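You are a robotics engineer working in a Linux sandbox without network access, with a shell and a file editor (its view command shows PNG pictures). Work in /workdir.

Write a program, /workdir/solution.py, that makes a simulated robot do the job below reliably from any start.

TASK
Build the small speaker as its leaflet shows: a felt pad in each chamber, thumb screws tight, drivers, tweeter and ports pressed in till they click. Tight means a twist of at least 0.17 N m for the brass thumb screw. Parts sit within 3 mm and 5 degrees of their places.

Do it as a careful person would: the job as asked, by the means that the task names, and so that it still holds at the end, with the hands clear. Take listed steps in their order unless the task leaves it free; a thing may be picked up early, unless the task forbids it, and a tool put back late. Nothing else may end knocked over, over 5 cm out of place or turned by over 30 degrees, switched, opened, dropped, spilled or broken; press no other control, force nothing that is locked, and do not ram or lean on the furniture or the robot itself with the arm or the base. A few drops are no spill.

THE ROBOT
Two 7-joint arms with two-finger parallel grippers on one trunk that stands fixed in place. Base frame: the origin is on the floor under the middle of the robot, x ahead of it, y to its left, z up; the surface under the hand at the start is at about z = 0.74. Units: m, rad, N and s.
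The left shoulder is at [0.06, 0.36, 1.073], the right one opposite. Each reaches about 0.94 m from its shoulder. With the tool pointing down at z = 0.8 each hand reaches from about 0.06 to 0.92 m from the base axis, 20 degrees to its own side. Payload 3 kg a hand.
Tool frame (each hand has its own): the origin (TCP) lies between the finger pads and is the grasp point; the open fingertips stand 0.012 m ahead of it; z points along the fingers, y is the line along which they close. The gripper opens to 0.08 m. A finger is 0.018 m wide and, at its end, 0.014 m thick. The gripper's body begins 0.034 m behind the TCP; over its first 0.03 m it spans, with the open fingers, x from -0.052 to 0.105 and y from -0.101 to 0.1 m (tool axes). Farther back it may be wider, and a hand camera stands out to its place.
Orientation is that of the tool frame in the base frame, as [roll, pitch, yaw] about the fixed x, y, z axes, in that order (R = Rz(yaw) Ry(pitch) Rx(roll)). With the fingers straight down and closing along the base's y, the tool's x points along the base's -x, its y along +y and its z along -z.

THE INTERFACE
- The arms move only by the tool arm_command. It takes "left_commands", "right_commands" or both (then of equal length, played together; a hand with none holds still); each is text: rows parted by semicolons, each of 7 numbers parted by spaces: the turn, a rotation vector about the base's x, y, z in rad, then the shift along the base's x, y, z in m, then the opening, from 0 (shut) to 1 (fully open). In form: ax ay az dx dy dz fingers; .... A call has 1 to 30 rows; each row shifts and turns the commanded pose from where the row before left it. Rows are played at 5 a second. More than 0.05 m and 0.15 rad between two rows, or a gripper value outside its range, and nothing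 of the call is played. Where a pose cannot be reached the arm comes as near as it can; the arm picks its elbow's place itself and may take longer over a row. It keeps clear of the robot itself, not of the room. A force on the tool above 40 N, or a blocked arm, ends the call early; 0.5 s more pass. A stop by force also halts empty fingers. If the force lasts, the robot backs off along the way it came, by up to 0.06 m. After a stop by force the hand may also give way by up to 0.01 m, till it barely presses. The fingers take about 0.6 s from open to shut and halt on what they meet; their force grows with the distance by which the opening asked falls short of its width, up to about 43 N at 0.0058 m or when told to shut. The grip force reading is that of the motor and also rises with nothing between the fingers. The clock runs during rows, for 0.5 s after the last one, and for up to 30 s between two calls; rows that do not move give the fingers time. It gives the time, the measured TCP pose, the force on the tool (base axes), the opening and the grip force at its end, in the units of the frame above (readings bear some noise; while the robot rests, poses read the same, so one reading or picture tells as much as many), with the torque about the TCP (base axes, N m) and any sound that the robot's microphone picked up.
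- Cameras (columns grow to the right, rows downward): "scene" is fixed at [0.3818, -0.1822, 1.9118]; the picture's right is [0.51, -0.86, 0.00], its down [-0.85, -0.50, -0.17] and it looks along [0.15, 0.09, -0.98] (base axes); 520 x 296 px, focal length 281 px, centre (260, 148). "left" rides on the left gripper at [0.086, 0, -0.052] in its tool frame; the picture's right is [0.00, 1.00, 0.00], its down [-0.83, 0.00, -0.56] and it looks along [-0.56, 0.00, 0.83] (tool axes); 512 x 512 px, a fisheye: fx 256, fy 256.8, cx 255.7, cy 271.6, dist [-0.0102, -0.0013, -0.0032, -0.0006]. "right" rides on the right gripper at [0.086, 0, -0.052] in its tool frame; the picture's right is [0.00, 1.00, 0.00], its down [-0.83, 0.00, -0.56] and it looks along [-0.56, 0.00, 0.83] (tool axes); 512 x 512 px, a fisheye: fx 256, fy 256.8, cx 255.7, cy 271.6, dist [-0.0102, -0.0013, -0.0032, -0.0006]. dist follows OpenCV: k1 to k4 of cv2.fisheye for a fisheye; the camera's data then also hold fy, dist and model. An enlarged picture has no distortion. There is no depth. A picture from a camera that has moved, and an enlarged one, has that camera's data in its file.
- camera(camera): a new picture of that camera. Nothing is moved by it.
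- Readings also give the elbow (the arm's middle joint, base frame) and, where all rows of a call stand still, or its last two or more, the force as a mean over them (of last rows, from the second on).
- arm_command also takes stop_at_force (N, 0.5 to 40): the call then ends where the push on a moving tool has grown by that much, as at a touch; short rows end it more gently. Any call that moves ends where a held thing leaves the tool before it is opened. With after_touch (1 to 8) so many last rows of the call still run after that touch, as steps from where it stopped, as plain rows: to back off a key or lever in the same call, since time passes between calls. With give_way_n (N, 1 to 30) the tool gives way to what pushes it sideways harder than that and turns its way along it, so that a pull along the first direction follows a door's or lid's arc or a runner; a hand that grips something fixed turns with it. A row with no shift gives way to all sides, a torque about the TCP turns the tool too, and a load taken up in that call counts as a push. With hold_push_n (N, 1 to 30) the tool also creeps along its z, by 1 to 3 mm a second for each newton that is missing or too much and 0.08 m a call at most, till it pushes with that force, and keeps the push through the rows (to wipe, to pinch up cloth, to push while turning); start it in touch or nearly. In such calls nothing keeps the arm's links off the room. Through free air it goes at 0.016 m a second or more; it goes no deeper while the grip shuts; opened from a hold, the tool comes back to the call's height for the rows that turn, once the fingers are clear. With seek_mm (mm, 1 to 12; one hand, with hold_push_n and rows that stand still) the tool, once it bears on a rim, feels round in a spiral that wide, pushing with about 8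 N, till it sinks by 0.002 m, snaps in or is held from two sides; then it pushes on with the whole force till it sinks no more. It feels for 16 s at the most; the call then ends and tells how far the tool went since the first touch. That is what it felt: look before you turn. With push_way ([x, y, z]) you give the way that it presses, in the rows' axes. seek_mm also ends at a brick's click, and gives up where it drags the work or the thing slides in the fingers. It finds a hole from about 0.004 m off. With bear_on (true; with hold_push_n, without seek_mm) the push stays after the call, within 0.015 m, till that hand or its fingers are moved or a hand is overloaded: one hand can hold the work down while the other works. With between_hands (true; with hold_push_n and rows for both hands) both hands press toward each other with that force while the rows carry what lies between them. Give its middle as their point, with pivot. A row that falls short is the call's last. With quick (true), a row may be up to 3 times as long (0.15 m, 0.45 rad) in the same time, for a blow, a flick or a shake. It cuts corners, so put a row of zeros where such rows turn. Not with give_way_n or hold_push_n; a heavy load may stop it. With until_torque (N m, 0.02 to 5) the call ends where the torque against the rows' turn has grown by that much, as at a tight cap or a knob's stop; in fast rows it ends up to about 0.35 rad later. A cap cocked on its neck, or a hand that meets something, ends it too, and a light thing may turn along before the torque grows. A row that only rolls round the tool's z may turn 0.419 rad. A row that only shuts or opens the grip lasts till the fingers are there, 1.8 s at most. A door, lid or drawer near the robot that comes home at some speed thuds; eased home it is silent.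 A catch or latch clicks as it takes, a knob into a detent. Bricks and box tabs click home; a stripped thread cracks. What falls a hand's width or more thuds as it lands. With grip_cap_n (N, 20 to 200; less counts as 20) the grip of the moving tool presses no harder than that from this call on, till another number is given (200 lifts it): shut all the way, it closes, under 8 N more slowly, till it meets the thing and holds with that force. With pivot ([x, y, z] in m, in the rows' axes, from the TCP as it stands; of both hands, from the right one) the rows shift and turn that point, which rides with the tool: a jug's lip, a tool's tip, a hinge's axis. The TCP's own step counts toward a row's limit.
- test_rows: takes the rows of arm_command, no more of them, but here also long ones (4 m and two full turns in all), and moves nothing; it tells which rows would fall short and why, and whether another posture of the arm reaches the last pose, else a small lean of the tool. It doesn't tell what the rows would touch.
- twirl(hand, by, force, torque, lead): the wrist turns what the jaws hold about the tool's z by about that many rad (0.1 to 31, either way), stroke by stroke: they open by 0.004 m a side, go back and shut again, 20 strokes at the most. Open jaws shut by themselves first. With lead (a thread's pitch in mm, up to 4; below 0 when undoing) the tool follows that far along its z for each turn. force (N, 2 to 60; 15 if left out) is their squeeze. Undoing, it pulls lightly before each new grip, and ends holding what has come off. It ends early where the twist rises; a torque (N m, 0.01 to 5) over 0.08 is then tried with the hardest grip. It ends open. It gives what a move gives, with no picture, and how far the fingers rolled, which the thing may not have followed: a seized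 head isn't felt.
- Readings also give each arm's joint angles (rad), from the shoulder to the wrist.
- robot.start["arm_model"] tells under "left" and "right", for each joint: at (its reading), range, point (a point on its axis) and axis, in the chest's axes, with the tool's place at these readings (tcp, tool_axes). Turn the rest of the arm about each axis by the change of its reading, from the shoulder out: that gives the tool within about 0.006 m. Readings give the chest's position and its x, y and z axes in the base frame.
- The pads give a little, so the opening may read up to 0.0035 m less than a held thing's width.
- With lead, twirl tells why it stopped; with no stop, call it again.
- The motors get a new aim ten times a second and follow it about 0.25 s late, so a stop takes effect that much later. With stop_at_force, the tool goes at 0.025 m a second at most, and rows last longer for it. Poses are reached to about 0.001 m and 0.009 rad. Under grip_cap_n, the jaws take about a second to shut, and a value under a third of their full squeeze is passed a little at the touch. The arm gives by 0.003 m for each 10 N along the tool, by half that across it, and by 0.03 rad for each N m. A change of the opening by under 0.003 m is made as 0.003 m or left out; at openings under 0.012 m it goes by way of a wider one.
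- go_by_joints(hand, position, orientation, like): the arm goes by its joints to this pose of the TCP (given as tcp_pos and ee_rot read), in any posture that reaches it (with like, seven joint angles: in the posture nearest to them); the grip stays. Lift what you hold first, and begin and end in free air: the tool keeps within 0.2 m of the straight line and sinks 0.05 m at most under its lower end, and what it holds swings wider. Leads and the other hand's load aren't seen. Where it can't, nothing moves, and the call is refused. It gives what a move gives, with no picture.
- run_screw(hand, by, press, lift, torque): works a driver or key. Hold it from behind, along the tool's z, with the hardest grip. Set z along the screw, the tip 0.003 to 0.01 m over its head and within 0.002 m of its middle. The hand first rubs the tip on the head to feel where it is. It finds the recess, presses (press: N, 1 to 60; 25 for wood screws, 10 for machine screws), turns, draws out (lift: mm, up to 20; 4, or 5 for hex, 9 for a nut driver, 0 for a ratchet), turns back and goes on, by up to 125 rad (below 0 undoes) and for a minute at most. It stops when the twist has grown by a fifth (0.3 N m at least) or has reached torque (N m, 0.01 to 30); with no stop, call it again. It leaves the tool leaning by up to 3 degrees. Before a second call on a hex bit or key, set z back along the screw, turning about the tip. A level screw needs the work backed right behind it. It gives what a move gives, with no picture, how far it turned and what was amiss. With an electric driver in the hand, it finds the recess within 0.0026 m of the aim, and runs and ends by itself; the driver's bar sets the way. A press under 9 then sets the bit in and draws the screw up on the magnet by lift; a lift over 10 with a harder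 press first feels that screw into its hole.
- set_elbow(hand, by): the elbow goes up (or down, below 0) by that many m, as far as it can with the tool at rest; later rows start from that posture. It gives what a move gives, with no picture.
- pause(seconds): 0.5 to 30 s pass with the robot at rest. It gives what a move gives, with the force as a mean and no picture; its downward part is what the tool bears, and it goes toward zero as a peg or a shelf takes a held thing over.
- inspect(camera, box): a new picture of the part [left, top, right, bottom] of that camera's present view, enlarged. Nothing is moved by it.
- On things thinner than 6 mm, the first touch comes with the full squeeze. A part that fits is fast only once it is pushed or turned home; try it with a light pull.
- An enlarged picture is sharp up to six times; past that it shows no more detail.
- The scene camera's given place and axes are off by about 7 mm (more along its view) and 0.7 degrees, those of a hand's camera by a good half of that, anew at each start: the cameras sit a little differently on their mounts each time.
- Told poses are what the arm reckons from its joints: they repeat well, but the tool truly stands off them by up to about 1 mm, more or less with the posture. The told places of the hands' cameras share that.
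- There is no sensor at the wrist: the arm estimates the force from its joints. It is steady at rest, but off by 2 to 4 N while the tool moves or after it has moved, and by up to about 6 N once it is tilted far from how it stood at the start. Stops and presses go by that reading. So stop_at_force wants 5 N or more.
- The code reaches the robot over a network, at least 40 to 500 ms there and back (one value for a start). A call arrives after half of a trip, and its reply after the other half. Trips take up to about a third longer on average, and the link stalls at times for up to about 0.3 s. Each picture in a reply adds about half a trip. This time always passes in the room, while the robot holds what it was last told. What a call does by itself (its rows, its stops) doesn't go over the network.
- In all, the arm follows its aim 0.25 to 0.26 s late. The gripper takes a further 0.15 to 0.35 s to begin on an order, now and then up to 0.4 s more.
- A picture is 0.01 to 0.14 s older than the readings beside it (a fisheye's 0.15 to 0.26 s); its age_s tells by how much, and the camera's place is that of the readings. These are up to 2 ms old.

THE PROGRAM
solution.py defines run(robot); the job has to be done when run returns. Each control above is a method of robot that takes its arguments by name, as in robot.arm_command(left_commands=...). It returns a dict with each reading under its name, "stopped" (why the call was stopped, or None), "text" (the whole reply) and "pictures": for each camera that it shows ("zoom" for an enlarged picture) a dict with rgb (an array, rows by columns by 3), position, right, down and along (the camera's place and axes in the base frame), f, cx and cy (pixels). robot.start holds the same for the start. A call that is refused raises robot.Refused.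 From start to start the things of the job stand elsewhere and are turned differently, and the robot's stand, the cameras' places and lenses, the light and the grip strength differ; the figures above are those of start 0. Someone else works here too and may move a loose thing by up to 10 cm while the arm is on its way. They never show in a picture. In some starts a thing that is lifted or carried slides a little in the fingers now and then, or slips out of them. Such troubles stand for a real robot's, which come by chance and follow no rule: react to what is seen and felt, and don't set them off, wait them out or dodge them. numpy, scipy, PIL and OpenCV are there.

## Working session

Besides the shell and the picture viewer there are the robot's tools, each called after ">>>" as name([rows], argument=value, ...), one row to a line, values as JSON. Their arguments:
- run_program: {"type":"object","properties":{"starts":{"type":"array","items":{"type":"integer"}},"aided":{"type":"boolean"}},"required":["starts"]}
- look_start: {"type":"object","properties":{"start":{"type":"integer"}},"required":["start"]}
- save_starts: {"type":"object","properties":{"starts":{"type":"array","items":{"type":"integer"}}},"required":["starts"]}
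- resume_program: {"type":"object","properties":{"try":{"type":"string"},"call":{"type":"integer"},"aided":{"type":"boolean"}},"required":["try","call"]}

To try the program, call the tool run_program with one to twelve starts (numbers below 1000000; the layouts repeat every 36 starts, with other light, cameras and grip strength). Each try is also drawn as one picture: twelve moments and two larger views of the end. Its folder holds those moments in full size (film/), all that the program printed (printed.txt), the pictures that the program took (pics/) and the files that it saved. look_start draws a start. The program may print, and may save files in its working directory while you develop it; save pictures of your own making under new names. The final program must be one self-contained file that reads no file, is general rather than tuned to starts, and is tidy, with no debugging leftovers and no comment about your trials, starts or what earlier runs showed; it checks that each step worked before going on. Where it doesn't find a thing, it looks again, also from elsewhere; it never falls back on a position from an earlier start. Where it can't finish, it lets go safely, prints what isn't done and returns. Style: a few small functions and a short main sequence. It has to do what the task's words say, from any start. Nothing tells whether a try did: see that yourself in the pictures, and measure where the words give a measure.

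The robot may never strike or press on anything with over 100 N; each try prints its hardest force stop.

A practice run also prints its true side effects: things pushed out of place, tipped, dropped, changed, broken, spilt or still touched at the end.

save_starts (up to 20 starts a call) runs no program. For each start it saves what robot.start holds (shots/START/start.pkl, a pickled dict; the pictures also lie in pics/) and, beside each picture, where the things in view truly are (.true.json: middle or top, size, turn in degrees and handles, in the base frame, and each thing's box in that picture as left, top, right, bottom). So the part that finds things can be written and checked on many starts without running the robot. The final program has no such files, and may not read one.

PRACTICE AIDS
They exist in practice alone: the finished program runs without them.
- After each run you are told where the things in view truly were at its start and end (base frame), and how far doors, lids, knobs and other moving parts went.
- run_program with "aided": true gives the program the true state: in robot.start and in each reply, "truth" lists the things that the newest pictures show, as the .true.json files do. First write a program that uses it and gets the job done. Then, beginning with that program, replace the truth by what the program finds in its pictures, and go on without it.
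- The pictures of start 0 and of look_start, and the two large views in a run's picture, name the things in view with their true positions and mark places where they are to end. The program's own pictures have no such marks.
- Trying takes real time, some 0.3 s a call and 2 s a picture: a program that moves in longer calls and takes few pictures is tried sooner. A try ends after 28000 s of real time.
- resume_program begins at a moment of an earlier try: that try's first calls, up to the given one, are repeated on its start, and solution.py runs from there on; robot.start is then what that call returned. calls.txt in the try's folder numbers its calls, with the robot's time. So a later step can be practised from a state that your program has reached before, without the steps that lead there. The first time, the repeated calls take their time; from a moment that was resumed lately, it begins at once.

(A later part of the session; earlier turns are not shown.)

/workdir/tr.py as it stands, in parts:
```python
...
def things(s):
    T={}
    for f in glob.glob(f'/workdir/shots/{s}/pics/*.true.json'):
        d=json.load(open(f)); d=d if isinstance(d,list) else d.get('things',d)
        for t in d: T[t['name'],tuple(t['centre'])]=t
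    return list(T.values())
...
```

```bash
cd /workdir && cat src/f_bench.py src/h_look.py
```

```text
# ---------------------------------------------------------------- the bench

CELL = 0.002
MAP = grid(level(0.65, 0, TABLE), (0.55, 0.74), CELL)


def cells(points):
    return np.clip(((points[..., :2] - MAP[0, 0, :2]) / CELL).round(), 0, np.array(MAP.shape[1::-1]) - 1).astype(np.int32)


def under(relief, points):
    return relief[tuple(np.moveaxis(cells(points), -1, 0)[::-1])]


def lift(relief, points):
    """By how much the points would have to rise to clear the relief."""
    return (under(relief, points) - points[..., 2]).max(-1)


def widened(relief, margin):
    return cv2.dilate(relief, np.ones((2 * round(margin / CELL) + 1,) * 2))


def easel(T):
    """The boxes that enclose a leaflet which leans back from its foot at T."""
    depths = np.r_[0:0.06:0.01, 0.06:0.13:0.02, 0.2]
    return [box for a, b in zip(depths, depths[1:]) for box in tiles(T, (-0.212, -b, 0), (0.212, -a, min(2.05 * b, 0.28)))]


class Bench:
    """What is known about the table and the things on it."""

    def __init__(self, arms):
        self.arms, self.views = arms, []
        self.cabinet, self.closed = None, False  # closed tells that the baffle is on
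        self.low, self.high = np.array([0.25, -0.55]), np.array([1.0, 0.5])  # the part of the table in use
        self.clutter = np.zeros(MAP.shape[:2], bool)
        self.blocks = []  # (top frame, half size) of low blocks that things may lie on
        self.tall = []  # boxes round the leaflets
        self.leads = {}  # for each kind, poses where loose parts were seen
        self.fitted = []  # (kind, seat)
        self.in_vain = []  # (name, place) where a hand did not get the part that seemed to lie there

    def other(self, arm):
        return self.arms[arm is self.arms[0]]

    def bodies(self):
        """All known things as convex clouds; small loose parts count as clutter."""
        bodies = list(self.tall)
        for T, (x, y) in self.blocks:
            bodies += tiles(T, (-x, -y, TABLE - T[2, 3]), (x, y, 0))
        for kind in (BRACE, BAFFLE):
            for T in self.leads.get(kind, []):
                bodies += tiles(T, kind.low, kind.high)
        return bodies + self.speaker()

    def speaker(self):
        if self.cabinet is None:
            return []
        bodies = tiles(self.cabinet, CABINET.low, (0.16, 0.07, 0 if self.closed else FLOOR - RIM))
        for side in (1, -1):
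            bodies += tiles(self.cabinet, (-0.16, 0.0613 * side - 0.0087, -0.1), (0.16, 0.0613 * side + 0.0087, 0))
            bodies += tiles(self.cabinet, (0.1513 * side - 0.0087, -0.07, -0.1), (0.1513 * side + 0.0087, 0.07, 0))
        return bodies + self.parts()

    def parts(self):
        """The fitted parts that are in sight."""
        return [at(self.cabinet @ seat, kind.points).clip([-9, -9, RIM if self.closed else FLOOR], 9)
                for kind, seat in self.fitted if (seat[2, 3] > 0) == self.closed and kind is not BAFFLE]

    def relief(self, margin):
        """The height of all that stands on the table, widened by the margin."""
        relief = np.full(self.clutter.shape, TABLE, np.float32)
        for body in sorted(self.bodies(), key=lambda body: body[:, 2].max()):
            cv2.fillConvexPoly(relief, cv2.convexHull(cells(body)), body[:, 2].max())
        relief[self.clutter & (relief < TABLE + 0.001)] = TABLE + 0.04
        relief[MAP[..., 1] < self.low[1]] = 2
        return widened(relief, margin)

    def masked(self, views, ground=TABLE, height=0.0):
        """The views without the leaflets, the fitted parts and all else that stands higher than this over the ground."""
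        bodies = [body.clip([-9, -9, ground], 9) for body in self.bodies() if body[:, 2].max() > ground + height + 0.004]
        return [view.without(*bodies, *self.tall, *self.parts()) for view in views]

    def see_clutter(self, views):
        """Marks what does not look like bare table in any view that shows it."""
        seen, bare = np.zeros((2,) + self.clutter.shape, bool)
        for view in self.masked(views):
            signs, clear = view.signs(MAP + UP * 0.008, blur=30)
            shown = (clear > 0) & (unit(view.eye - MAP)[..., 2] > 0.6)
            seen, bare = seen | shown, bare | shown & (np.max(list(signs.values()), 0) < 0)
        odd = cv2.morphologyEx((seen & ~bare).astype(np.uint8), cv2.MORPH_OPEN, np.ones((3, 3)))
        self.clutter = np.where(seen, odd > 0, self.clutter)

    def see_edges(self):
        """Finds the table's near edge, and its right edge, where a wall stands."""
        x, y = MAP[0, :, 0], MAP[:, 0, 1]
        off_x = self.clutter[(y > -0.45) & (y < 0.4)].mean(0) > 0.6
        off_y = self.clutter[:, (x > 0.4) & (x < 0.85)].mean(1) > 0.6
        self.low = np.array([x[off_x & (x < 0.4)].max(initial=0.2), y[off_y & (y < -0.45)].max(initial=-0.66)])

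    def grounds(self, spot, reach):
        """The level places within reach of the spot that a part may lie on, as (frame, half size)."""
        low, high = np.maximum(spot[:2] - reach, self.low + 0.01), np.minimum(spot[:2] + reach, self.high)
        tops = self.blocks + [(T, BAFFLE.high[:2]) for T in self.leads.get(BAFFLE, [])]
        if self.cabinet is not None:
            tops += [(shifted(self.cabinet, UP * z), CABINET.high[:2]) for z in ((0,) if self.closed else (0, -0.015))]
        table = [(level(*(low + high) / 2, TABLE), (high - low) / 2)] if (high - low > 0.02).all() else []
        return table + [(T, half) for T, half in tops if (np.abs(at(inv(T), spot)[:2]) < np.add(half, reach)).all()]

    def search(self, kind, views, spot, reach):
        """The loose parts of this kind near the spot, as (merit, pose), best first."""
        found = []
        for plane, half in self.grounds(spot, reach):
            ground = plane[2, 3]
            shown = self.masked(views, ground, 0.4 * kind.length)
            for merit, T in find(kind, shown, plane, half)[:6]:
                askew, better = kind.fit(best_views(shown, at(T, kind.middle)), T, FREE, ground=ground)
                found.append((better - 0.12, askew) if better > merit + 0.12 else (merit, T))
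        return distinct(kind, [(merit - self.doubt(kind, T, spot), T) for merit, T in found])

    def doubt(self, kind, T, expected):
        """How much speaks against a loose part lying at T."""
        point, sunk = at(T, kind.middle), max(TABLE - 0.004 - at(T, kind.points)[:, 2].min(), 0)
        in_vain = sum(name == kind.name and dist(point, place) < 0.015 for name, place in self.in_vain)
        outside = (point[:2] < self.low + 0.008).any() or (point[:2] > self.high).any()
        return 0.12 * in_vain + 0.1 * (point[2] > RIM - 0.02) - 0.06 * (dist(point, expected) < 0.012) + 30 * sunk + outside

    def free_spots(self):
        """Places on the table with room for a hand all round, that both arms reach."""
        room = cv2.distanceTransform((self.relief(0) < TABLE + 0.001).astype(np.uint8), cv2.DIST_L2, 3) * CELL
        spots = grid(level(0.54, 0, TABLE), (0.12, 0.32), 0.02).reshape(-1, 3)
        merit = np.minimum(under(room, spots), 0.12) - lift(self.relief(0.1), spots[:, None]) - 0.1 * np.abs(spots[:, 1])
        return spots[np.argsort(-merit)]


# ---------------------------------------------------------------- finding things

def look_from(bench, eye, yaw=PI, arms=None):
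    """A view from as near the given place as a hand camera gets."""
    steps = (0, 0.04, -0.04, 0.08, -0.08, 0.12, -0.12, 0.17, -0.17, 0.22, -0.22, 0.28, -0.28, -0.35)
    poses = [tool(eye + (x, y, z - 0.052), yaw) @ frame(-X * 0.086) for x, y, z in product(steps, steps, (0, 0.05))]
    costs = [30 * dist(at(T, (0.086, 0, -0.052)), eye) for T in poses]
    arm, _, T = cheapest([(arm, options(bench, arm, poses, [arm.shape()] * len(poses), costs, margin=0.03))
                          for arm in arms or bench.arms], 'a place to look from')
    travel(bench, arm, T)
    return arm, arm.look()


def look_round(bench, spot):
    """Three views of the spot from different sides."""
    eye = np.r_[spot[:2], max(spot[2] + 0.2, 0.99)]
    arm, first = look_from(bench, eye - (0.1, 0, 0))
    return [first] + [look_from(bench, eye + (0.01, y, 0), arms=[arm])[1] for y in (0.07, -0.07)]


def survey(bench):
    """Views of the whole table; each survey takes them from other places."""
    shift = np.random.default_rng(len(bench.views)).uniform(-0.04, 0.04, 3) * bool(bench.views)
    views = []
    for arm, (a, b) in zip(bench.arms, ((0.36, 0.1), (-0.36, -0.1))):
        for x, y in ((0.34, a), (0.64, a), (0.64, b), (0.34, b)):
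            views.append(look_from(bench, shift + (x, y, 1.1), arms=[arm])[1])
        points = grid(level(0.55, 0, TABLE), (0.2, 0.42), 0.01)
        arm.camera.wood = np.median(np.vstack([v.sample(v.tint, points)[v.sample(v.clear, points) > 0.99] for v in views[-4:]]), 0)
    bench.views = bench.views[-8:] + views
    return views


def calibrate(bench, arm):
    """Finds the cabinet and, from three sides of it, how the camera sits on its mount."""
    middle, outward = bench.cabinet[:3, 3], heading(bench.cabinet[:3, 3] - arm.chain.points[0])
    views = [look_from(bench, at(tool(middle + UP * 0.13, outward + yaw), (0.07, 0, -0.052)), outward + yaw, [arm])[1]
             for yaw in (3.6, 1.8, 0.1)]
    guess = next(CABINET.guesses(views, level(*middle[:2], TABLE), 0.14), bench.cabinet)

    def place(x, sunk):
        arm.camera.mount = x[3:] + [0, 0, sunk, 0, 0, 0]
        for view in views:
            view.settle()
        return guess @ level(x[0], x[1], 0, x[2])

    spread = [0.02, 0.02, 0.05, 0.004, 0.004, 0.008, 0.004, 0.004, 0.004]
    x, share, sunk = max(((*fit_edges(views, CABINET.edges, lambda x: place(x, sunk), spread, 0.006), sunk)
                          for sunk in (-0.012, -0.006, 0, 0.006)), key=lambda fit: fit[1])
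    bench.cabinet = place(x, sunk)
    if share < CABINET.good:
        raise Mishap('the cabinet was not made out')


def best_found(kind, found, n=1):
    if len(found) < n or found[n - 1][0] < kind.good:
        raise Mishap(f'the {kind.name} was not found')
    return [T for _, T in found[:n]]


def learn_bench(bench):
    """Looks the table over and finds the big things on it."""
    bench.cabinet, bench.blocks, bench.tall, bench.leads = None, [], [], {}
    views, table, half = survey(bench), level(0.63, 0, TABLE), (0.38, 0.5)
    bench.cabinet = next(CABINET.guesses(views, table, half))
    for arm in bench.arms[::-1]:
        calibrate(bench, arm)
    for view in views:
        view.settle()
    for y in (0, 0.7):  # this kit's leaflet and its neighbour's
        leaflet, = best_found(LEAFLET, find(LEAFLET, bench.masked(views), level(0.86, y, TABLE), (0.12, 0.25)))
        bench.tall += easel(level(*leaflet[:2, 3], TABLE, heading(leaflet[:3, 0])))
    bench.high[1] = leaflet[1, 3] - 0.17
    baffle, = best_found(BAFFLE, find(BAFFLE, bench.masked(views), shifted(table, UP * 0.022), half))
    bench.leads[BAFFLE] = [baffle]
    bench.blocks.append((shifted(baffle, -UP * 0.012), (0.048, 0.055)))
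    a, b = best_found(BRACE, find(BRACE, bench.masked(views), table, half), 2)
    bench.leads[BRACE] = [a, b]
    bench.blocks.append((level(*(a[:2, 3] + b[:2, 3]) / 2, TABLE + 0.027, heading(a[:3, 0])), (0.065, 0.05)))
    bench.blocks += [(T, HOLDER.high[:2]) for merit, T in find(HOLDER, bench.masked(views), table, half)[:1] if merit > HOLDER.good]
    bench.see_clutter(views)
    bench.see_edges()


def locate(bench, kind):
    """The pose of a loose part of this kind: where one was last seen, or else anywhere on the table."""
    for doubt in (0, 0, 0.1, 0.2):
        if not bench.leads.get(kind):
            views = survey(bench) if kind in bench.leads else bench.views[-8:]
            found = bench.search(kind, views, np.array([0.6, 0, TABLE]), 0.7)
            bench.leads[kind] = [T for merit, T in found[:5] if merit > kind.good - doubt - 0.1]
        while bench.leads[kind]:
            spot = at(bench.leads[kind].pop(0), kind.middle)
            views = look_round(bench, spot)
            for merit, T in bench.search(kind, views, spot, 0.13):
                middle = at(T, kind.middle)
                if merit > kind.good - doubt and all(dist(middle, at(known, kind.middle)) > 0.015 for known in bench.leads[kind]):
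                    bench.see_clutter([view.without(at(T, 1.25 * (kind.points - kind.middle) + kind.middle)) for view in views])
                    bench.clutter[np.linalg.norm(MAP[..., :2] - middle[:2], axis=2) < min(kind.size, 0.04) + 0.006] = False
                    return T
    raise Missing(f'no loose {kind.name} was found')


def sight(bench, arm):
    """Finds the speaker afresh from where the hand is. If it cannot, it looks from higher up and returns False."""
    kind, old = BAFFLE if bench.closed else CABINET, level(*bench.cabinet[:2, 3], RIM, heading(bench.cabinet[:3, 0]))
    T, merit = kind.fit([arm.look().without(*bench.parts())], old, FLAT)
    if merit > 0.55:
        bench.cabinet = T
        return True
    views = [look_from(bench, old[:3, 3] + UP * 0.24, heading(arm.T[:3, 0]), [arm])[1]]
    guesses = [old, *CABINET.guesses(views, level(*old[:2, 3], TABLE), 0.14)]
    T, merit = max((kind.fit(views, guess, FLAT) for guess in guesses), key=lambda fit: fit[1])
    if merit > 0.55:
        bench.cabinet = T @ level(0, 0, 0, PI * (T[:3, 0] @ old[:3, 0] < 0))
    return False
```

```bash
cd /workdir && cat src/i_carry.py src/j_steps.py
```

```text
# ---------------------------------------------------------------- fetching a part

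def picks(bench, arm, T, grips):
    """Yields (cost, grip) for the grips that the arm can take on the part at T, if need be a little higher."""
    grips = grips + [g._replace(jaws=g.width + 0.009, cost=g.cost + 1) for g in grips if g.width]
    poses, shapes, costs = [T @ g.G for g in grips], [whole_hand(g.jaws) for g in grips], [g.cost for g in grips]
    for cost, i, pose in options(bench, arm, poses, shapes, costs, 0.004):
        yield cost, grips[i]._replace(G=inv(T) @ pose)


def rough_grips(kind, T):
    """Grips on a small part from all sides, good only for moving it. Skew ones and those that barely reach it cost more."""
    leans = [0 * X] + [rot(UP * way)[0] * np.radians(lean) for way in compass(12) for lean in (12, 22, 32, 42, 52)]
    grips = []
    for lean, yaw, (z, width), short in product(leans, compass(24), kind.holds, (0, 0.5, 1)):
        R = T[:3, :3].T @ rot(lean) @ tool(0, yaw)[:3, :3]
        G = backed(frame(UP * z - R[:, 2] * [1, 1, 0] * short * (0.4 * width - 0.003), R), 0.003)
        x, y, z = at(inv(G), kind.points).T
        jaws = round(2 * np.abs(y[(np.abs(x) < 0.018) & (z < 0.015)]).max(initial=0) + 0.009, 3)
        if z.min() > -0.031 and 0.01 < jaws <= 0.08:
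            grips.append(Grip(G, 0, jaws, False, 4 * abs(R[2, 1]) + 1.5 * short))
    return grips


def depth(kind, seat):
    """How far below the rim the seated part ends."""
    return kind.length - seat[2, 3]


def placings(bench, arm, kind, held, jaws, seats):
    """Yields (cost, seat, turned seat) for the ways in which the arm can put a part that it holds so."""
    ways = [(seat, seat @ level(0, 0, 0, turn)) for seat in seats for turn in kind.turns]
    poses = [bench.cabinet @ turned_seat @ inv(held) for _, turned_seat in ways]
    costs = [3 * dist(at(T, X * 0.086)[:2], bench.cabinet[:2, 3]) for T in poses]
    slack = max(0.006, depth(kind, seats[0]) - 0.012)
    for cost, i, _ in options(bench, arm, poses, [whole_hand(round(jaws, 3))] * len(poses), costs, slack):
        yield cost, *ways[i]


def apart(first, second):
    """Whether two hands can have these grips at once."""
    a, b = ([at(grip.G, piece) for width in (grip.width, grip.jaws) for piece in hand(width)[:6]]
            + [at(grip.G, np.vstack(hand(0)[6:]))] for grip in (first, second))
    gap = lambda p, q: cKDTree(np.vstack(p)).query(np.vstack(q), distance_upper_bound=0.02)[0].min()
    return gap(a[-1:], b) > 0.009 and gap(a, b[-1:]) > 0.009 and gap(a, b) > 0.003


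def meeting(bench, giver, first, second):
    """A pose of the part, over a free place, at which the other hand can take it over; or None."""
    taker, relief = bench.other(giver), bench.relief(0.02)
    across = unit(first.G[:3, 2] - second.G[:3, 2])
    down = unit(np.cross(np.cross(across, first.G[:3, 2] + second.G[:3, 2] - 0.05 * first.G[:3, 0]), across))
    side = Y * np.sign(taker.home[1, 3])
    R = np.c_[side, -UP, np.cross(side, -UP)] @ np.array([across, down, np.cross(across, down)])
    shape = np.vstack([at(grip.G, whole_hand(grip.jaws)) for grip in (first, second)])
    poses = []
    for spot, yaw, pitch in product(bench.free_spots()[:90:9], (0, 0.5, -0.5), (0, -0.4)):
        P = frame(spot, rot(UP * yaw) @ rot(Y * pitch) @ R)
        poses.append((abs(yaw) + abs(pitch) + abs(spot[1]), shifted(P, UP * (lift(np.maximum(relief, TABLE + 0.04), at(P, shape)) + 0.025))))
    for _, P in sorted(poses, key=lambda pose: 0.05 * pose[0] + pose[1][2, 3]):
        if P[2, 3] < 1.1 and all(reaches(arm, backed(P @ grip.G, back), relief)
                                 for arm, grip in ((giver, first), (taker, second)) for back in (0, 0.06)):
            return P
    return None


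def plan(bench, kind, T, seats):
    """Which arm takes the part with which grip, and the second grip and the meeting if it is handed over."""
    def best(grips, n):
        found = [(cost, arm, grip) for arm in bench.arms for cost, grip in islice(picks(bench, arm, T, grips), n)]
        return sorted(found, key=lambda pick: pick[0])

    def seating(arm, grip):
        return next(placings(bench, arm, kind, inv(grip.G), grip.width + 0.01, seats), [np.inf])[0]

    finals = [grip for grip in kind.grips if grip.final]
    cost, arm, grip = min([(cost + seating(arm, grip), arm, grip) for cost, arm, grip in best(finals, 5)]
                          + [(np.inf, None, None)], key=lambda way: way[0])
    if cost < np.inf:
        return arm, grip, None
    others = best([grip for grip in kind.grips if not grip.final], 6)
    for _, arm, grip in others if kind is not FELT else []:
        seconds = (g for g in sorted(finals, key=lambda g: g.G[2, 2]) if angle(g.G[:3, 2], grip.G[:3, 2]) > 1.2 and apart(grip, g))
        for second in islice(seconds, 3):
            if seating(bench.other(arm), second) < np.inf and (P := meeting(bench, arm, grip, second)) is not None:
                return arm, grip, (second, P)
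    for _, arm, grip in best(kind.grips, 1) or best(rough_grips(kind, T), 1):
        return arm, grip._replace(final=False), None
    bench.leads[kind].append(T)
    raise Mishap(f'no hand gets to the {kind.name}')


def pick(bench, arm, kind, T, grip):
    """Takes the part at T, after a last look that it is still there."""
    arm.jaws, arm.let_go_at = grip.jaws, T
    bench.in_vain.append((kind.name, at(T, kind.middle)))
    travel(bench, arm, backed(T @ grip.G, 0.05))
    view = arm.zoom(kind, T)
    bottom = at(T, kind.points)[:, 2].min()
    seen, merit = kind.fit(bench.masked([view], bottom, 0.8 * kind.length), T, FLAT)
    if merit < kind.good - 0.2:
        raise Mishap(f'the {kind.name} is no longer there')
    goal = seen @ grip.G
    arm.move(backed(goal, 0.025))
    arm.feel(goal)
    if dist(arm.p, goal[:3, 3]) > 0.004:
        raise Mishap(f'the hand met something on its way to the {kind.name}')
    arm.grasp(kind, seen, grip)
    bench.in_vain.pop()
    arm.move(shifted(arm.aim, 0.03 * (seen[:3, 2] if seen[2, 2] > 0.75 else UP)))


def hand_over(bench, giver, second, P):
    """Passes the load to the other hand, which it returns."""
    taker, kind = bench.other(giver), giver.load
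    travel(bench, giver, P @ inv(giver.held))
    giver.check_load()
    P = giver.T @ giver.held
    taker.jaws, goal = second.jaws, P @ second.G
    travel(bench, taker, backed(goal, 0.06), alone=False)
    taker.move(backed(goal, 0.02))
    taker.feel(goal)
    giver.play(STILL[:1], giver.aim)
    taker.grasp(kind, P, second)
    giver.release(0.01)
    giver.let_go_at = None
    giver.move(shifted(backed(giver.aim, 0.05), 0.03 * goal[:3, 2]))
    giver.move(backed(giver.aim, 0.04))
    park(bench, giver)
    return taker


def lay_down(bench, arm):
    """Puts the load down on a free place, tilted as nearly as can be the way it is best picked up."""
    shape, kind, poses, costs = arm.shape(), arm.load, [], []
    for (k, spot), yaw, lean in product(enumerate(bench.free_spots()[:60:6]), compass(8), np.radians(range(-20, 51, 10))):
        T = tool(spot, yaw, lean)
        poses.append(shifted(T, UP * (TABLE - at(T @ arm.held, kind.points)[:, 2].min())))
        costs.append(0.15 * k + 5 * abs(angle((T @ arm.held)[:3, 2], UP) - kind.tilts[0]))
    costs += np.random.default_rng(int(1e5 * arm.p[2])).random(len(poses))
    _, _, T = cheapest([(arm, options(bench, arm, poses, [shape] * len(poses), costs, 0.03, 0.015))], 'a free place')
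    travel(bench, arm, shifted(T, UP * 0.02))
    arm.feel(shifted(T, -UP * 0.003), force=6)
    arm.release(0.01)


def fetch(bench, kind, seats):
    """Returns an arm that holds a part of this kind ready for one of the seats. An awkward one is first laid down elsewhere."""
    for _ in range(4):
        T = locate(bench, kind)
        arm, grip, passing = plan(bench, kind, T, seats)
        pick(bench, arm, kind, T, grip)
        if passing:
            return hand_over(bench, arm, *passing)
        if grip.final:
            return arm
        lay_down(bench, arm)
        bench.leads[kind].insert(0, arm.let_go_at)
    raise Mishap(f'no good grip on the {kind.name} was found')


# ---------------------------------------------------------------- fitting a part

def insert(bench, arm, seats):
    """Sets the load into the handiest of the seats and lets go."""
    kind = arm.load
    _, _, seat = next(placings(bench, arm, kind, arm.held, arm.loose, seats), (0, 0, None))
    if seat is None:
        raise Mishap(f'no hand gets to a seat for the {kind.name}')
    entry = depth(kind, seat) + 0.004
    seated = lambda up: shifted(bench.cabinet @ seat @ inv(arm.held), UP * up)
    for _ in range(4):
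        aside = (UP * 0.07 - unit(seated(0)[:3, 0] * [1, 1, 0]) * 0.08) * (kind is BAFFLE)  # so as to see past it
        travel(bench, arm, shifted(seated(entry + 0.015), aside))
        if not sight(bench, arm):
            continue
        if kind is BAFFLE:
            arm.move(seated(entry + 0.015))
        if not arm.check_load():
            raise Mishap(f'the {kind.name} has shifted in the fingers')
        rise = max(lift(bench.relief(0.003), at(seated(0), whole_hand(round(arm.loose, 3)))), 0)
        arm.move(seated(max(entry, rise)))
        arm.feel(seated(rise - 0.003))
        proud = lambda: arm.p[2] - seated(rise)[2, 3] > max(0.005, 0.2 * entry)
        if proud() and kind is not FELT:
            arm.play(STILL, hold_push_n=8, seek_mm=4, push_way=[0, 0, -1])
            if proud():
                arm.feel(shifted(arm.aim, UP * (seated(rise - 0.003)[2, 3] - arm.p[2])))
        if not proud():
            return arm.release()
    raise Mishap(f'the {kind.name} does not go into its seat')


def hover(bench, kind, seat, jaws, point):
    """Brings a hand over the point of the seated part and checks that the part is there.

    Returns the arm and its pose with the fingertips at that point."""
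    for _ in range(3):
        poses = [tool(at(bench.cabinet @ seat, point) + UP * 0.012, yaw) for yaw in compass(24)]
        costs = lambda arm: [3 * dist(at(T, X * 0.086)[:2], bench.cabinet[:2, 3]) + dist(T, arm.T) for T in poses]
        arm, i, _ = cheapest([(arm, options(bench, arm, poses, [whole_hand(jaws)] * 24, costs(arm), 0.004))
                              for arm in bench.arms], f'the seat of the {kind.name}')
        arm.jaws = 0.07
        travel(bench, arm, shifted(poses[i], UP * 0.05))
        if kind is BAFFLE or sight(bench, arm):
            break
    T = bench.cabinet @ seat
    free = FLAT * [0.01 if kind is BRACE else 1, 1, 1, 1, 1, 1]
    seen, merit = kind.fit([arm.zoom(kind, T).without(*bench.parts())], T, free, about=T, ground=RIM)
    if merit < 0.3 or dist(seen[:3, 3], T[:3, 3]) > (0.012 if kind is BAFFLE else 0.004):
        raise Mishap(f'the {kind.name} is not in its seat')
    arm.jaws = jaws
    goal = frame(at(seen, point) + UP * 0.012, poses[i][:3, :3])
    arm.move(shifted(goal, UP * 0.02), shifted(goal, UP * 0.02))
    return arm, goal


def press(bench, kind, seat):
    """Presses on the part's rim with the fingertips till it is home; those that click have to."""
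    jaws = {DRIVER: 0.05, TWEETER: 0.028}.get(kind, 0.0)
    arm, goal = hover(bench, kind, seat, jaws, X * 0.033 * (kind is BAFFLE))
    arm.feel(shifted(goal, -UP * 0.008), force=6)
    if not -0.003 < arm.p[2] - goal[2, 3] < 0.008:
        raise Mishap(f'the {kind.name} is not in its seat')
    for force in (12, 22, 30) if isinstance(kind, Round) else (10,):
        arm.play(STILL * 5, hold_push_n=force)
        if 'snap' in arm.text:
            return
    if abs(arm.p[2] - goal[2, 3]) > 0.003:
        raise Mishap(f'the {kind.name} does not go home')


def tighten(bench, kind, seat):
    """Turns the screw in till the twist on it is well over the 0.17 N m that count as tight."""
    arm, goal = hover(bench, kind, seat, 0.034, -UP * 0.01)
    arm.feel(goal)
    for _ in range(5):
        arm.call('twirl', hand=arm.side, by=31, force=60, torque=0.22, lead=0.8)
        if 'torque asked for' in arm.text:
            return
    raise Mishap(f'the {kind.name} does not tighten')


def check_chamber(bench, kind, seat):
    """Looks that a felt pad lies on the chamber's floor."""
    floor = shifted(bench.cabinet @ seat, -UP * kind.length)
    views = look_round(bench, floor[:3, 3])
    found = find(kind, bench.masked(views, FLOOR), floor, 0.035)
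    if not any(merit > 0.35 and T[2, 2] > 0.9 and abs(at(inv(floor), at(T, kind.middle))[0]) < 0.035 for merit, T in found):
        raise Mishap(f'the {kind.name} is not in its chamber')


# ---------------------------------------------------------------- the job

LEAFLET_STEPS = [  # the part, its seats in the cabinet's frame, and what finishes and checks it there
    (BRACE, [level(x, 0, -0.015, PI / 2) for x in (0.0385, -0.0385)], press),
    (FELT, [level(x, 0, -0.071) for x in (0.085, 0, -0.085)], check_chamber),
    (BAFFLE, [frame()], press),
    (SCREW, [level(x, y, 0.019) for x, y in SCREW_SEATS], tighten),
    (DRIVER, [level(x, 0, 0.01) for x in (0.074, -0.074)], press),
    (TWEETER, [level(0, 0, 0.01)], press),
    (PORT, [level(x, 0, 0.008) for x in (0.1275, -0.1275)], press)]


def free_hands(bench):
    """Lays down what is held and takes the hands up."""
    for arm in sorted(bench.arms, key=lambda arm: arm.load is not None):
        try:
            if arm.load:
                lay_down(bench, arm)
        except Mishap:
            if arm.load:
                arm.feel(shifted(arm.aim, UP * (TABLE - arm.p[2])), force=6)
                arm.release()
        if arm.p[2] < 1:
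            arm.follow([backed(arm.aim, 0.05)])


def install(bench, kind, seats, finish):
    """Fills the seats with parts of this kind; what goes wrong is tried again."""
    seats = list(seats)
    for _ in range(len(seats) + 12):
        for arm in bench.arms:
            arm.let_go_at = None
        try:
            insert(bench, fetch(bench, kind, seats), seats)
        except Mishap as why:
            print(f'Trying again, as {why}.')
            free_hands(bench)
        for T in [arm.let_go_at for arm in bench.arms if arm.let_go_at is not None][:1]:
            i = int(np.argmin([dist(at(bench.cabinet, seat[:3, 3])[:2], T[:2, 3]) for seat in seats]))
            if dist(at(bench.cabinet, seats[i][:3, 3])[:2], T[:2, 3]) < 0.05 and finished(bench, kind, seats[i], finish):
                bench.fitted.append((kind, seats.pop(i)))
            else:
                bench.leads[kind].insert(0, T)
        if not seats:
            return
    raise Missing(f'a {kind.name} could not be fitted')


def finished(bench, kind, seat, finish):
    try:
        finish(bench, kind, seat)
        bench.closed |= kind is BAFFLE
        return True
    except Mishap as why:
        print(f'Trying again, as {why}.')
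        free_hands(bench)
        return False


def retry(step, *arguments):
    for _ in range(3):
        try:
            return step(*arguments)
        except Mishap as why:
            failure = why
    raise Missing(failure)


def run(robot):
    bench = Bench([Arm(robot, 'left'), Arm(robot, 'right')])
    try:
        retry(learn_bench, bench)
        for kind, seats, finish in LEAFLET_STEPS:
            install(bench, kind, seats, finish)
        print('The speaker is built.')
    except (Missing, Mishap) as why:
        left = [f'{len(seats) - sum(k is kind for k, _ in bench.fitted)} x {kind.name}' for kind, seats, _ in LEAFLET_STEPS]
        print(f'Not finished, as {why}. Still to fit: {", ".join(item for item in left if item[0] != "0")}.')
        free_hands(bench)
    for arm in bench.arms:
        park(bench, arm)
```

```bash
cd /workdir && cat src/z_dev.py src/zz_*.py t50.py lq.sh lg.sh ed.py lib.py; ls
```

```text
# ======== dev only
import pickle, functools, traceback
np.set_printoptions(precision=4, suppress=True, linewidth=220)
LOG = open('log.txt', 'w')
def log(*a):
    print(*a, file=LOG, flush=True)
SPY = None
TN = {'felt pad': 'felt', 'thumb screw': 'brass thumb screw', 'driver': 'cone driver', 'tweeter': 'dome tweeter', 'port': 'port tube', 'brace': 'window brace', 'baffle': 'small baffle', 'cabinet': 'speaker cabinet'}
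class Spy:
    def __init__(s, robot, n=0):
        s._r = robot; s.start = robot.start; s.Refused = robot.Refused; s.n = n; s.truth = robot.start.get('truth', []); s.all = {}; s.truths = {}
    def __getattr__(s, name):
        if name.startswith('_'): raise AttributeError(name)
        def f(**kw):
            s.n += 1
            opts = {k: v for k, v in kw.items() if not k.endswith('_commands') and k not in ('like', 'orientation', 'position', 'hand')}
            try: r = getattr(s._r, name)(**kw)
            except s.Refused as e:
                log(f'  #{s.n} {name} {opts} REFUSED {e}'); raise
            if name in ('camera', 'inspect'):
                s.truth = r.get('truth', []); s.truths[s.n] = s.truth; pickle.dump(s.truths, open('truths.pkl', 'wb'))
                for t in s.truth: s.all[t['name'], tuple(t['centre'])] = t
                log(f'  #{s.n} {name} {kw["camera"]}'); return r
            extra = [l for l in r['text'].split('\n') if not l.startswith(('left_', 'right_', 'chest', 'time_s', 'left joints', 'right joints', 'stops so far'))]
            hs = [h for h in ('left', 'right') if kw.get('hand') == h or h + '_commands' in kw]
            extra = [l.split('; the commanded')[0].replace('the force on the tool changed by as much as was asked', 'TOUCH') for l in extra]
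            rows = sum(v.count(';') + 1 for k, v in kw.items() if k.endswith('_commands'))
            st = ' '.join(f"{h[0].upper()} p{r[h+'_tcp_pos']} F{r[h+'_ft_force']} w{r[h+'_opening']} q7 {r[h+'_joint angles'][6]}" for h in hs if h + '_tcp_pos' in r)
            log(f"  #{s.n} {name[:5]}{rows or ''} t{r.get('time_s')} {st} {opts or ''} {extra or ''}".replace(', ', ',') + ' || ' + ' '.join(str(r.get(h + '_joint angles')) + ' || rot' + str(r.get(h + '_ee_rot')) + ' g' + str(r.get(h + '_gripper_force')) + ' M' + str(r.get(h + '_wrist_torque')) for h in hs))
            return r
        return f
def show(T):
    return f"{T[:3,3].round(4)} yaw {np.degrees(heading(T[:3,0])):.1f} tilt {np.degrees(angle(T[:3,2],UP)):.0f}"
def vs(kind, T):
    c = at(T, kind.middle); tt = [t for t in SPY.truth if TN.get(kind.name, '?') in t['name'] and 'rack' not in t['name']]
    if not tt: return ''
    t = min(tt, key=lambda t: dist(t['centre'], c))
    return f"[err {np.round((c - t['centre']) * 1000, 1)} true tilt {t['tilt']} yaw {t['yaw']}]"
def wrap_fn(owner, name, after=None, before=None):
    fn = owner[name] if isinstance(owner, dict) else getattr(owner, name)
    @functools.wraps(fn)
    def g(*a, **k):
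        t0 = time.process_time()
        if before: log(f'> {name}', before(*a, **k))
        try: r = fn(*a, **k)
        except (Mishap, Missing) as e:
            if not getattr(e, 'told', 0): log(f'!! {name}: {e}'); e.told = 1
            raise
        if after: log(f'< {name} {time.process_time() - t0:.0f}s', after(r, *a, **k))
        return r
    owner.__setitem__(name, g) if isinstance(owner, dict) else setattr(owner, name, g)
KINDS = {k.name: k for k in (BRACE, FELT, BAFFLE, SCREW, DRIVER, TWEETER, PORT)}
def save_state(b, tag):
    d = dict(b.__dict__); d.pop('arms'); d['views'] = []
    d['leads'] = {k.name: v for k, v in b.leads.items()}; d['fitted'] = [(k.name, s) for k, s in b.fitted]
    pickle.dump(dict(bench=d, cams=[(a.camera.mount, a.camera.wood) for a in b.arms], start=FIRST, n=SPY.n, truth=list(SPY.all.values())), open(f'state_{tag}.pkl', 'wb'))
def load_state(b, st):
    d = dict(st['bench']); d['leads'] = {KINDS[k]: v for k, v in d['leads'].items()}; d['fitted'] = [(KINDS[k], s) for k, s in d['fitted']]
    b.__dict__.update(d)
    for a, (m, w) in zip(b.arms, st['cams']): a.camera.mount, a.camera.wood = m, w
G = globals()
lean = lambda T: f"lean {np.degrees(angle(T[:3,2],-UP)):.0f} cam {np.degrees(heading(T[:3,0])):.0f}"
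wrap_fn(G, 'calibrate', after=lambda r, b, a, *_: f"{a.side} {a.camera.mount} {show(b.cabinet)} {vs(CABINET, b.cabinet)}")
wrap_fn(G, 'best_found', before=lambda k, f, n=1: f"{k.name} {[(round(float(m), 2), show(T)) for m, T in f[:n + 1]]}")
wrap_fn(G, 'learn_bench', after=lambda r, b: f"low {b.low} blocks {[show(T) for T, _ in b.blocks]}")
wrap_fn(Bench, 'search', after=lambda r, b, k, *a: f"{k.name} " + ' | '.join(f"{m:.2f} {T[:3,3].round(3)} t{np.degrees(angle(T[:3,2],UP)):.0f}" for m, T in r[:6]))
wrap_fn(G, 'locate', after=lambda T, b, k: f"{show(T)} {vs(k, T)}")
wrap_fn(G, 'plan', after=lambda r, b, k, T, s: f"{r[0].side} final {r[1].final} w {r[1].width} {lean(T @ r[1].G)}" + (f" meet {r[2][1][:3,3].round(3)} giver {lean(r[2][1] @ r[1].G)} taker {lean(r[2][1] @ r[2][0].G)}" if r[2] else ''))
wrap_fn(G, 'fetch', before=lambda b, k, s: (save_state(b, SPY.n), f"===== {k.name} ({len(s)} to go) after call {SPY.n}")[1])
wrap_fn(G, 'sight', after=lambda r, b, a: f"{r} {show(b.cabinet)} {vs(BAFFLE if b.closed else CABINET, b.cabinet)}")
wrap_fn(Arm, 'check_load', after=lambda r, a, *_: f"{r} held {a.held[:3,3].round(4)} z {a.held[:3,2].round(3)} {vs(a.load, a.T @ a.held)}")
wrap_fn(Arm, 'grasp', after=lambda r, a, k, T, g: f"held {a.held[:3,3].round(4)} z {a.held[:3,2].round(3)}")
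for n in ('insert', 'hand_over', 'lay_down', 'free_hands', 'survey'): wrap_fn(G, n, before=lambda *a: '')
wrap_fn(G, 'finished', before=lambda b, k, s, f: s[:3, 3], after=lambda r, *a: r)
BEST = [0]
wrap_fn(Arm, 'check_load', before=lambda a, *_: BEST.__setitem__(0, -1) or '')
for cls in (Round, Plate):
    def logged(fit):
        def g(self, views, T, free, *a, **k):
            r = fit(self, views, T, free, *a, **k)
            who = traceback.extract_stack(limit=2)[0].name
            if who in ('pick', 'sight', 'hover') or who == 'check_load' and (r[1] > BEST[0] or BEST[0] < 0): BEST[0] = r[1]; log(f"  fit {who} {self.name} merit {r[1]:.2f} moved {np.round((r[0][:3,3] - T[:3,3]) * 1000, 1)} turned {np.degrees(rotvec(r[0][:3,:3] @ T[:3,:3].T)).round(1)} {vs(self, r[0])}")
            return r
        return g
    cls.fit = logged(cls.fit)
class Abort(Exception): pass
LIMIT = [7]
def count(fn):
    def g(*a):
        LIMIT[0] -= 1
        if LIMIT[0] < 0: save_state(a[0], SPY.n); raise Abort()
        return fn(*a)
    return g
free_hands = count(free_hands)
def progress(fn):
    def g(*a):
        r = fn(*a)
        if r: LIMIT[0] = 6
        return r
    return g
finished = progress(finished)
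real_run = run
def run(robot):
    global SPY, FIRST
    SPY = Spy(robot); FIRST = robot.start
    try: dev_run(SPY)
    except Abort: print('ABORT')
    except Exception:
        log(traceback.format_exc()); print(traceback.format_exc()[-120:])
dev_run = real_run
def dev_run(robot):
    bench = Bench([Arm(robot, 'left'), Arm(robot, 'right')])
    load_state(bench, pickle.load(open('/workdir/runs/015_start12/state_35.pkl', 'rb')))
    for p, ws in (((0.391, 0.268, 0.76), (0.046, 0.04, 0.034)), ((0.678, 0.282, 0.76), (None,))):
        T = frame(p); bench.clutter[np.linalg.norm(MAP[..., :2] - T[:2, 3], axis=2) < 0.04] = False
        arm, grip, _ = plan(bench, FELT, T, LEAFLET_STEPS[1][1])
        for w in ws:
            arm.jaws = grip.jaws
            travel(bench, arm, backed(T @ grip.G, 0.03)); arm.feel(T @ grip.G)
            if w: arm.set_jaws(w)
            else:
                arm.jaws = 0; arm.play(STILL * 3, arm.aim, grip_cap_n=20)
            arm.play(STILL, arm.aim)
            arm.follow([shifted(arm.aim, UP * 0.04)]); arm.zoom(FELT, shifted(T, UP * 0.04))
            arm.follow([shifted(arm.aim, -UP * 0.039)]); arm.set_jaws(0.074); arm.follow([shifted(arm.aim, UP * 0.04)]); arm.zoom(FELT, T)
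def dev_run(robot):
    del LEAFLET_STEPS[:2]
    real_run(robot)
def dev_run(robot):
    del LEAFLET_STEPS[3]
    del LEAFLET_STEPS[:2]
    LIMIT[0] = 9
    real_run(robot)
def dev_run(robot):
    bench = Bench([Arm(robot, 'left'), Arm(robot, 'right')])
    learn_bench(bench)
    for kind in (FELT, SCREW, DRIVER, TWEETER, PORT):
        bench.search(kind, bench.views, np.array([0.6, 0, TABLE]), 0.7)
    save_state(bench, 'learn')
from lib import *
from tr import things
K={'felt pad':FELT,'brass thumb screw':SCREW,'cone driver':DRIVER,'dome tweeter':TWEETER,'port tube':PORT,'small baffle':BAFFLE}
SEATS={k:s for k,s,_ in LEAFLET_STEPS}
def pose(t):
    k=K[t['name']]
    if t['tilt']>45: T=level(*t['centre'],np.radians(t['yaw']+180))@frame(turn=Y*np.radians(t['tilt']))@frame(-k.middle); return shifted(T,UP*(TABLE-at(T,k.points)[:,2].min()))
    return level(*t['centre'],np.radians(t['yaw']))@frame(-k.middle)
def bench_of(s):
    d=[x for x in sorted(glob.glob(f'runs/0[12]*_start{s}')) if glob.glob(x+'/state_[0-9]*.pkl')][-1]
    return Run(int(d[5:8]),s).at(0)
def tell(b,k,T):
    b=copy(b); b.clutter=b.clutter.copy(); b.leads=dict(b.leads); b.leads[k]=[]; b.leads[BRACE]=[]
    if k not in (FELT,): b.leads[BAFFLE]=[]; b.closed=k is not BAFFLE
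    b.clutter[np.linalg.norm(MAP[...,:2]-at(T,k.middle)[:2],axis=2)<min(k.size,.04)+0.018]=False
    t0=time.time()
    try: arm,g,ps=plan(b,k,T,SEATS[k])
    except Mishap: return 'NONE'
    P=T@g.G; hold=at(inv(g.G),k.middle)*1000
    return f"{arm.side[0]} {'final' if g.final else 'pass' if ps else 'rough' if not g.width else 'relay'} lean{np.degrees(angle(P[:3,2],-UP)):.0f} w{arm.chain.stretch(P):.3f}"+(f" jaws{g.jaws} mid{hold.round().astype(int).tolist()} {time.time()-t0:.0f}s" if not g.width else '')
if __name__=='__main__':
  for s in map(int,sys.argv[1:]):
    b=bench_of(s); out=[]
    for t in things(s):
        if t['name'] in K:
            c=np.array(t['centre']); r=min(np.hypot(c[0]-.06,c[1]-y) for y in(.36,-.36)); res=tell(b,K[t['name']],pose(t))
            if r>0.79 or res[2:6] not in ('fina','pass'): out.append(f"{t['name'].split()[-1]} r{r:.3f} yaw{t['yaw']:.0f}: {res}")
    print(s,' | '.join(out),flush=True)
#!/bin/sh
# quiet log: without plain moves
/workdir/lg.sh "$@" | grep -v "^  #[0-9]* a[0-9]* [^{[]*\[[^]]*\] F\[[^]]*\] w[0-9.]* q7 [-0-9.]* *$" | grep -v "^> check_load\|^< sight\|^> free_h\|^> insert\|^    \|^< grasp" | sed 's/ turned \[[^]]*\]//; s/true tilt/tt/'
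#!/bin/sh
# lg.sh run start [from [to]] : compact log
sed 's/ || .*//' /workdir/runs/$1_start$2/log.txt | grep -v "^ *[~^]\|^  File\|camera \(left\|right\)$\|inspect \(left\|right\)$" | sed "s/'//g; s/stop_at_force/saf/g; s/arm_c/a/" | awk -v a="${3:-0}" -v b="${4:-99999}" '{ if (match($0,/^  #[0-9]+/)) n=substr($0,4,RLENGTH-3)+0; if (n>=a && n<=b) print }' | cut -c1-${W:-260}
def rep(p,a,b,n=1):
    p='/workdir/src/'+p; s=open(p).read()
    assert s.count(a)>=1,(p,a[:60])
    assert n!=1 or s.count(a)==1,('many',p,a[:60])
    open(p,'w').write(s.replace(a,b))
import glob,json,pickle,sys,os,warnings
from PIL import Image
for f in sorted(glob.glob('/workdir/src/[a-w]_*.py')): exec(compile(open(f).read(),f,'exec'))
np.set_printoptions(precision=4, suppress=True, linewidth=220)
def load(f):
    f=f.replace('.png','')
    p=json.load(open(f+'.json')); p['rgb']=np.array(Image.open(f+'.png').convert('RGB')); return p
def show(T):
    return f"{T[:3,3].round(4)} yaw {np.degrees(heading(T[:3,0])):.2f} z {T[:3,2].round(3)}"
def tile(ims,cols,out='m.png'):
    w=max(i.shape[1] for i in ims);h=max(i.shape[0] for i in ims)
    W=np.zeros((h*((len(ims)+cols-1)//cols),w*cols,3),np.uint8)
    for k,i in enumerate(ims):
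        if i.ndim==2: i=np.dstack([i]*3)
        W[h*(k//cols):h*(k//cols)+i.shape[0],w*(k%cols):w*(k%cols)+i.shape[1]]=np.clip(i,0,255)
    Image.fromarray(W).save(out)
def crop(v,rgb,point,half,n=100):
    "upright crop + function that maps 3d points into it"
    T=along(point,point-v.eye); im=cv2.remap(rgb,*[a.astype(np.float32).copy() for a in np.moveaxis(v.project(grid(T,half,half/n)),-1,0)],cv2.INTER_CUBIC)
    f=dist(point,v.eye)*n/half
    def to(P):
        c=(P-v.eye)@T[:3,:3]; return c[:,:2]/c[:,2:]*f+n
    return im,to

import re
class Run:
    "views and bench of a logged run, by call number"
    def __init__(s,run,start):
        s.d=f'/workdir/runs/{run:03d}_start{start}/' ; s.log=open(s.d+'log.txt').read().split('\n')
        fs=[f for f in sorted(glob.glob(s.d+'pics/*.png'),key=lambda f:int(os.path.basename(f).split('_')[0])) if not os.path.basename(f).startswith('000_')]
        s.calls=[];op={'left':.08,'right':.08};P={}
        for l in s.log:
            m=re.match(r'  #(\d+) (camera|inspect) (\w+)',l)
            if m: s.calls.append((int(m[1]),m[2],m[3],op[m[3]]))
            for h,w in re.findall(r' ([LR]) p\[[^]]*\] F\[[^]]*\] w([\d.]+)',l): op['left' if h=='L' else 'right']=float(w)
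        s.files={c[0]:(f,)+c[1:] for c,f in zip(s.calls,fs)}
        s.states=sorted(int(f.split('_')[-1][:-4]) for f in glob.glob(s.d+'state_[0-9]*.pkl'))
        s.at(0)
    def at(s,n):
        k=max([k for k in s.states if k<=n],default=s.states[0] if s.states else 'learn')
        s.st=st=pickle.load(open(s.d+f'state_{k}.pkl','rb'))
        class R: start=st['start']
        s.bench=b=Bench([Arm(R,'left'),Arm(R,'right')])
        K={k.name:k for k in (BRACE,FELT,BAFFLE,SCREW,DRIVER,TWEETER,PORT)}
        d=dict(st['bench']); d['leads']={K[k]:v for k,v in d['leads'].items()}; d['fitted']=[(K[k],x) for k,x in d['fitted']]
        b.__dict__.update(d)
        for a,(m,w) in zip(b.arms,st['cams']): a.camera.mount,a.camera.wood=m,w
        return b
    def view(s,n):
        f,ctl,side,w=s.files[n]; arm=s.bench.arms[side=='right']; p=load(f); v=View(p,arm.camera)
        if ctl=='camera': v.clear[415:]=0; T=v.told@inv(arm.perch)
        else:
            pos=[l for l in s.log if (m:=re.match(r'  #(\d+) .* [LR] p\[',l)) and int(m[1])<n and f' {side[0].upper()} p[' in l][-1]
            q=np.array(eval(pos.split(' || ')[1])); T=arm.chain.forward(q)[0]; T[:3,3]=v.told[:3,3]-T[:3,:3]@arm.perch[:3,3]
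            m=re.search(r'rot(\[[^]]*\])',pos)
            if m: T=frame(eval(re.search(r'p(\[[^]]*\])',pos)[1]),Rotation.from_euler('xyz',eval(m[1])).as_matrix())
        v=v.without(*(at(T,piece) for piece in hand(round(w,3))[:6])); v.rgb=p['rgb']; v.tool=T; v.arm=arm
        return v
    def truth(s,n):
        return pickle.load(open(s.d+'truths.pkl','rb'))[n]
def draw(v,pts,k=2,col=(0,255,0),im=None):
    im=cv2.resize(v.rgb,None,fx=k,fy=k,interpolation=cv2.INTER_CUBIC) if im is None else im
    for u in v.project(pts): cv2.circle(im,tuple((k*u+(k-1)/2).round().astype(int).tolist()),1,col,-1)
    return im
M.pkl
build.sh
dm.py
e1.py
e2.py
e3.py
ed.py
held.pkl
held.py
lg.sh
lib.py
lq.sh
m.png
m1.png
m2.png
m3.png
mont.py
o1.txt
o2.txt
old
pics
runs
shots
solution.py
src
src_021
start0
summ.py
summ2.py
t1.py
t10.py
t11.py
t12.py
t2.py
t20.py
t21.py
t22.py
t23.py
t24.py
t25.py
t26.py
t27.py
t28.py
t29.py
t3.py
t30.py
t31.py
t32.py
t33.py
t34.py
t35.py
t36.py
t37.py
t38.py
t39.py
t4.py
t40.py
t41.py
t42.py
t43.py
t44.py
t45.py
t46.py
t47.py
t48.py
t49.py
t5.py
t50.py
t51.py
t52.py
t6.py
t7.py
t8.py
t9.py
tp.py
tq.py
tr.py
```

```bash
cd /workdir && cat tr.py t51.py && python3 -c "
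from tr import things
import numpy as np
for s in range(36):
    T=things(s)
    L=[t for t in T if 'leaflet' in t['name']]
    y0=sorted(t['centre'][1] for t in L)
    own=[t for t in T if t['name'] in ('felt pad','brass thumb screw','cone driver','dome tweeter','port tube')]
    far=max(own,key=lambda t:t['centre'][1])
    r=[(min(np.hypot(t['centre'][0]-.06,t['centre'][1]-y) for y in(.36,-.36)),t['name'].split()[0]) for t in own]
    print(s,np.round(y0,2),len(own),far['name'],round(far['centre'][1]-y0[0],3),'| far:',[(round(a,3),n) for a,n in sorted(r)[::-1] if a>0.82])
"; nproc
```

```text
import glob,json,numpy as np
def things(s):
    T={}
    for f in glob.glob(f'/workdir/shots/{s}/pics/*.true.json'):
        d=json.load(open(f)); d=d if isinstance(d,list) else d.get('things',d)
        for t in d: T[t['name'],tuple(t['centre'])]=t
    return list(T.values())
if __name__=='__main__':
  for s in range(18):
    T=things(s); out=[]
    for t in T:
        if any(k in t['name'] for k in('thumb screw','port tube','cone driver','tweeter','felt','small baffle')):
            c=np.array(t['centre']); r=min(np.hypot(c[0]-.06,c[1]-y) for y in(.36,-.36))
            if r>0.77: out.append(f"{t['name'].split()[-1] if 'felt' not in t['name'] else 'felt'} r{r:.3f} {c[:2]}")
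    print(s,[(t['name'][:9],t['centre'][:2]) for t in T if t['name'] in('small baffle','speaker leaflet')],'; '.join(out))
  print(sorted({t['name'] for s in range(18) for t in things(s)}))
from t50 import *
ims=[]
for a in sys.argv[1:]:
    s,name,r0=a.split(','); s=int(s); b=bench_of(s)
    t=min([t for t in things(s) if name in t['name']],key=lambda t:abs(min(np.hypot(t['centre'][0]-.06,t['centre'][1]-y) for y in(.36,-.36))-float(r0)))
    T=pose(t); k=K[t['name']]; R=b.relief(0); im=cv2.applyColorMap(((R-.74)*1600).clip(0,255).astype(np.uint8),cv2.COLORMAP_VIRIDIS)[...,::-1].copy()
    im=cv2.resize(im,None,fx=3,fy=3,interpolation=0)
    for u in things(s):
        if u['name'] in K:
            for p in ((at(pose(u),K[u['name']].points)[:,:2]-MAP[0,0,:2])/CELL*3+1).astype(int): cv2.circle(im,tuple(p.tolist()),0,(255,0,0) if u is t or u==t else (255,255,255))
    c=cells(np.array(t['centre']))*3; im=cv2.copyMakeBorder(im,250,250,250,250,0)[c[1]:c[1]+500,c[0]:c[0]+500]
    ims.append(np.ascontiguousarray(im.transpose(1,0,2)[::-1,::-1])); print(a,t['centre'],t['yaw'])
tile(ims,3)
2Traceback (most recent call last):
  File "<string>", line 11, in <module>
    print(s,np.round(y0,2),len(own),far['name'],round(far['centre'][1]-y0[0],3),'| far:',[(round(a,3),n) for a,n in sorted(r)[::-1] if a>0.82])
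                                                                       ~~^^^
IndexError: list index out of range
```

```bash
cd /workdir && ls shots | tr '\n' ' '; python3 -c "
from tr import things
import numpy as np
print(sorted({t['name'] for s in range(18) for t in things(s)}))
for s in range(36):
    T=things(s)
    if not T: continue
    L=[t for t in T if 'leaflet' in t['name']]
    y0=sorted(t['centre'][1] for t in L) or [0]
    own=[t for t in T if t['name'] in ('felt pad','brass thumb screw','cone driver','dome tweeter','port tube')]
    far=max(own,key=lambda t:t['centre'][1])
    r=[(min(np.hypot(t['centre'][0]-.06,t['centre'][1]-y) for y in(.36,-.36)),t['name'].split()[0]) for t in own]
    print(s,np.round(y0,2),len(own),far['name'],round(far['centre'][1],3),round(far['centre'][1]-y0[0],3),'| far:',[(round(float(a),3),n) for a,n in sorted(r)[::-1] if a>0.82])
"
```

```text
0 1 10 11 12 13 14 15 16 17 2 3 4 5 6 7 8 9 ['brass thumb screw', 'cone driver', 'dome tweeter', 'felt pad', 'port tube', 'small baffle', 'small speaker cabinet', 'window brace']
0 [0] 12 felt pad 0.337 0.337 | far: [(0.871, 'felt'), (0.839, 'dome')]
1 [0] 12 felt pad 0.384 0.384 | far: []
2 [0] 12 felt pad 0.347 0.347 | far: []
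3 [0] 12 felt pad 0.407 0.407 | far: []
4 [0] 12 felt pad 0.315 0.315 | far: [(0.836, 'felt')]
5 [0] 12 felt pad 0.397 0.397 | far: []
6 [0] 12 felt pad 0.433 0.433 | far: []
7 [0] 12 felt pad 0.402 0.402 | far: [(0.834, 'felt')]
8 [0] 12 felt pad 0.381 0.381 | far: [(0.823, 'brass')]
9 [0] 12 felt pad 0.361 0.361 | far: [(0.853, 'felt'), (0.835, 'cone'), (0.831, 'brass')]
10 [0] 12 felt pad 0.222 0.222 | far: [(0.859, 'felt')]
11 [0] 12 felt pad 0.417 0.417 | far: [(0.868, 'port')]
12 [0] 12 felt pad 0.372 0.372 | far: [(0.888, 'port')]
13 [0] 12 felt pad 0.359 0.359 | far: []
14 [0] 12 felt pad 0.404 0.404 | far: []
15 [0] 12 felt pad 0.393 0.393 | far: [(0.82, 'brass')]
16 [0] 12 felt pad 0.329 0.329 | far: []
17 [0] 12 felt pad 0.389 0.389 | far: []
```

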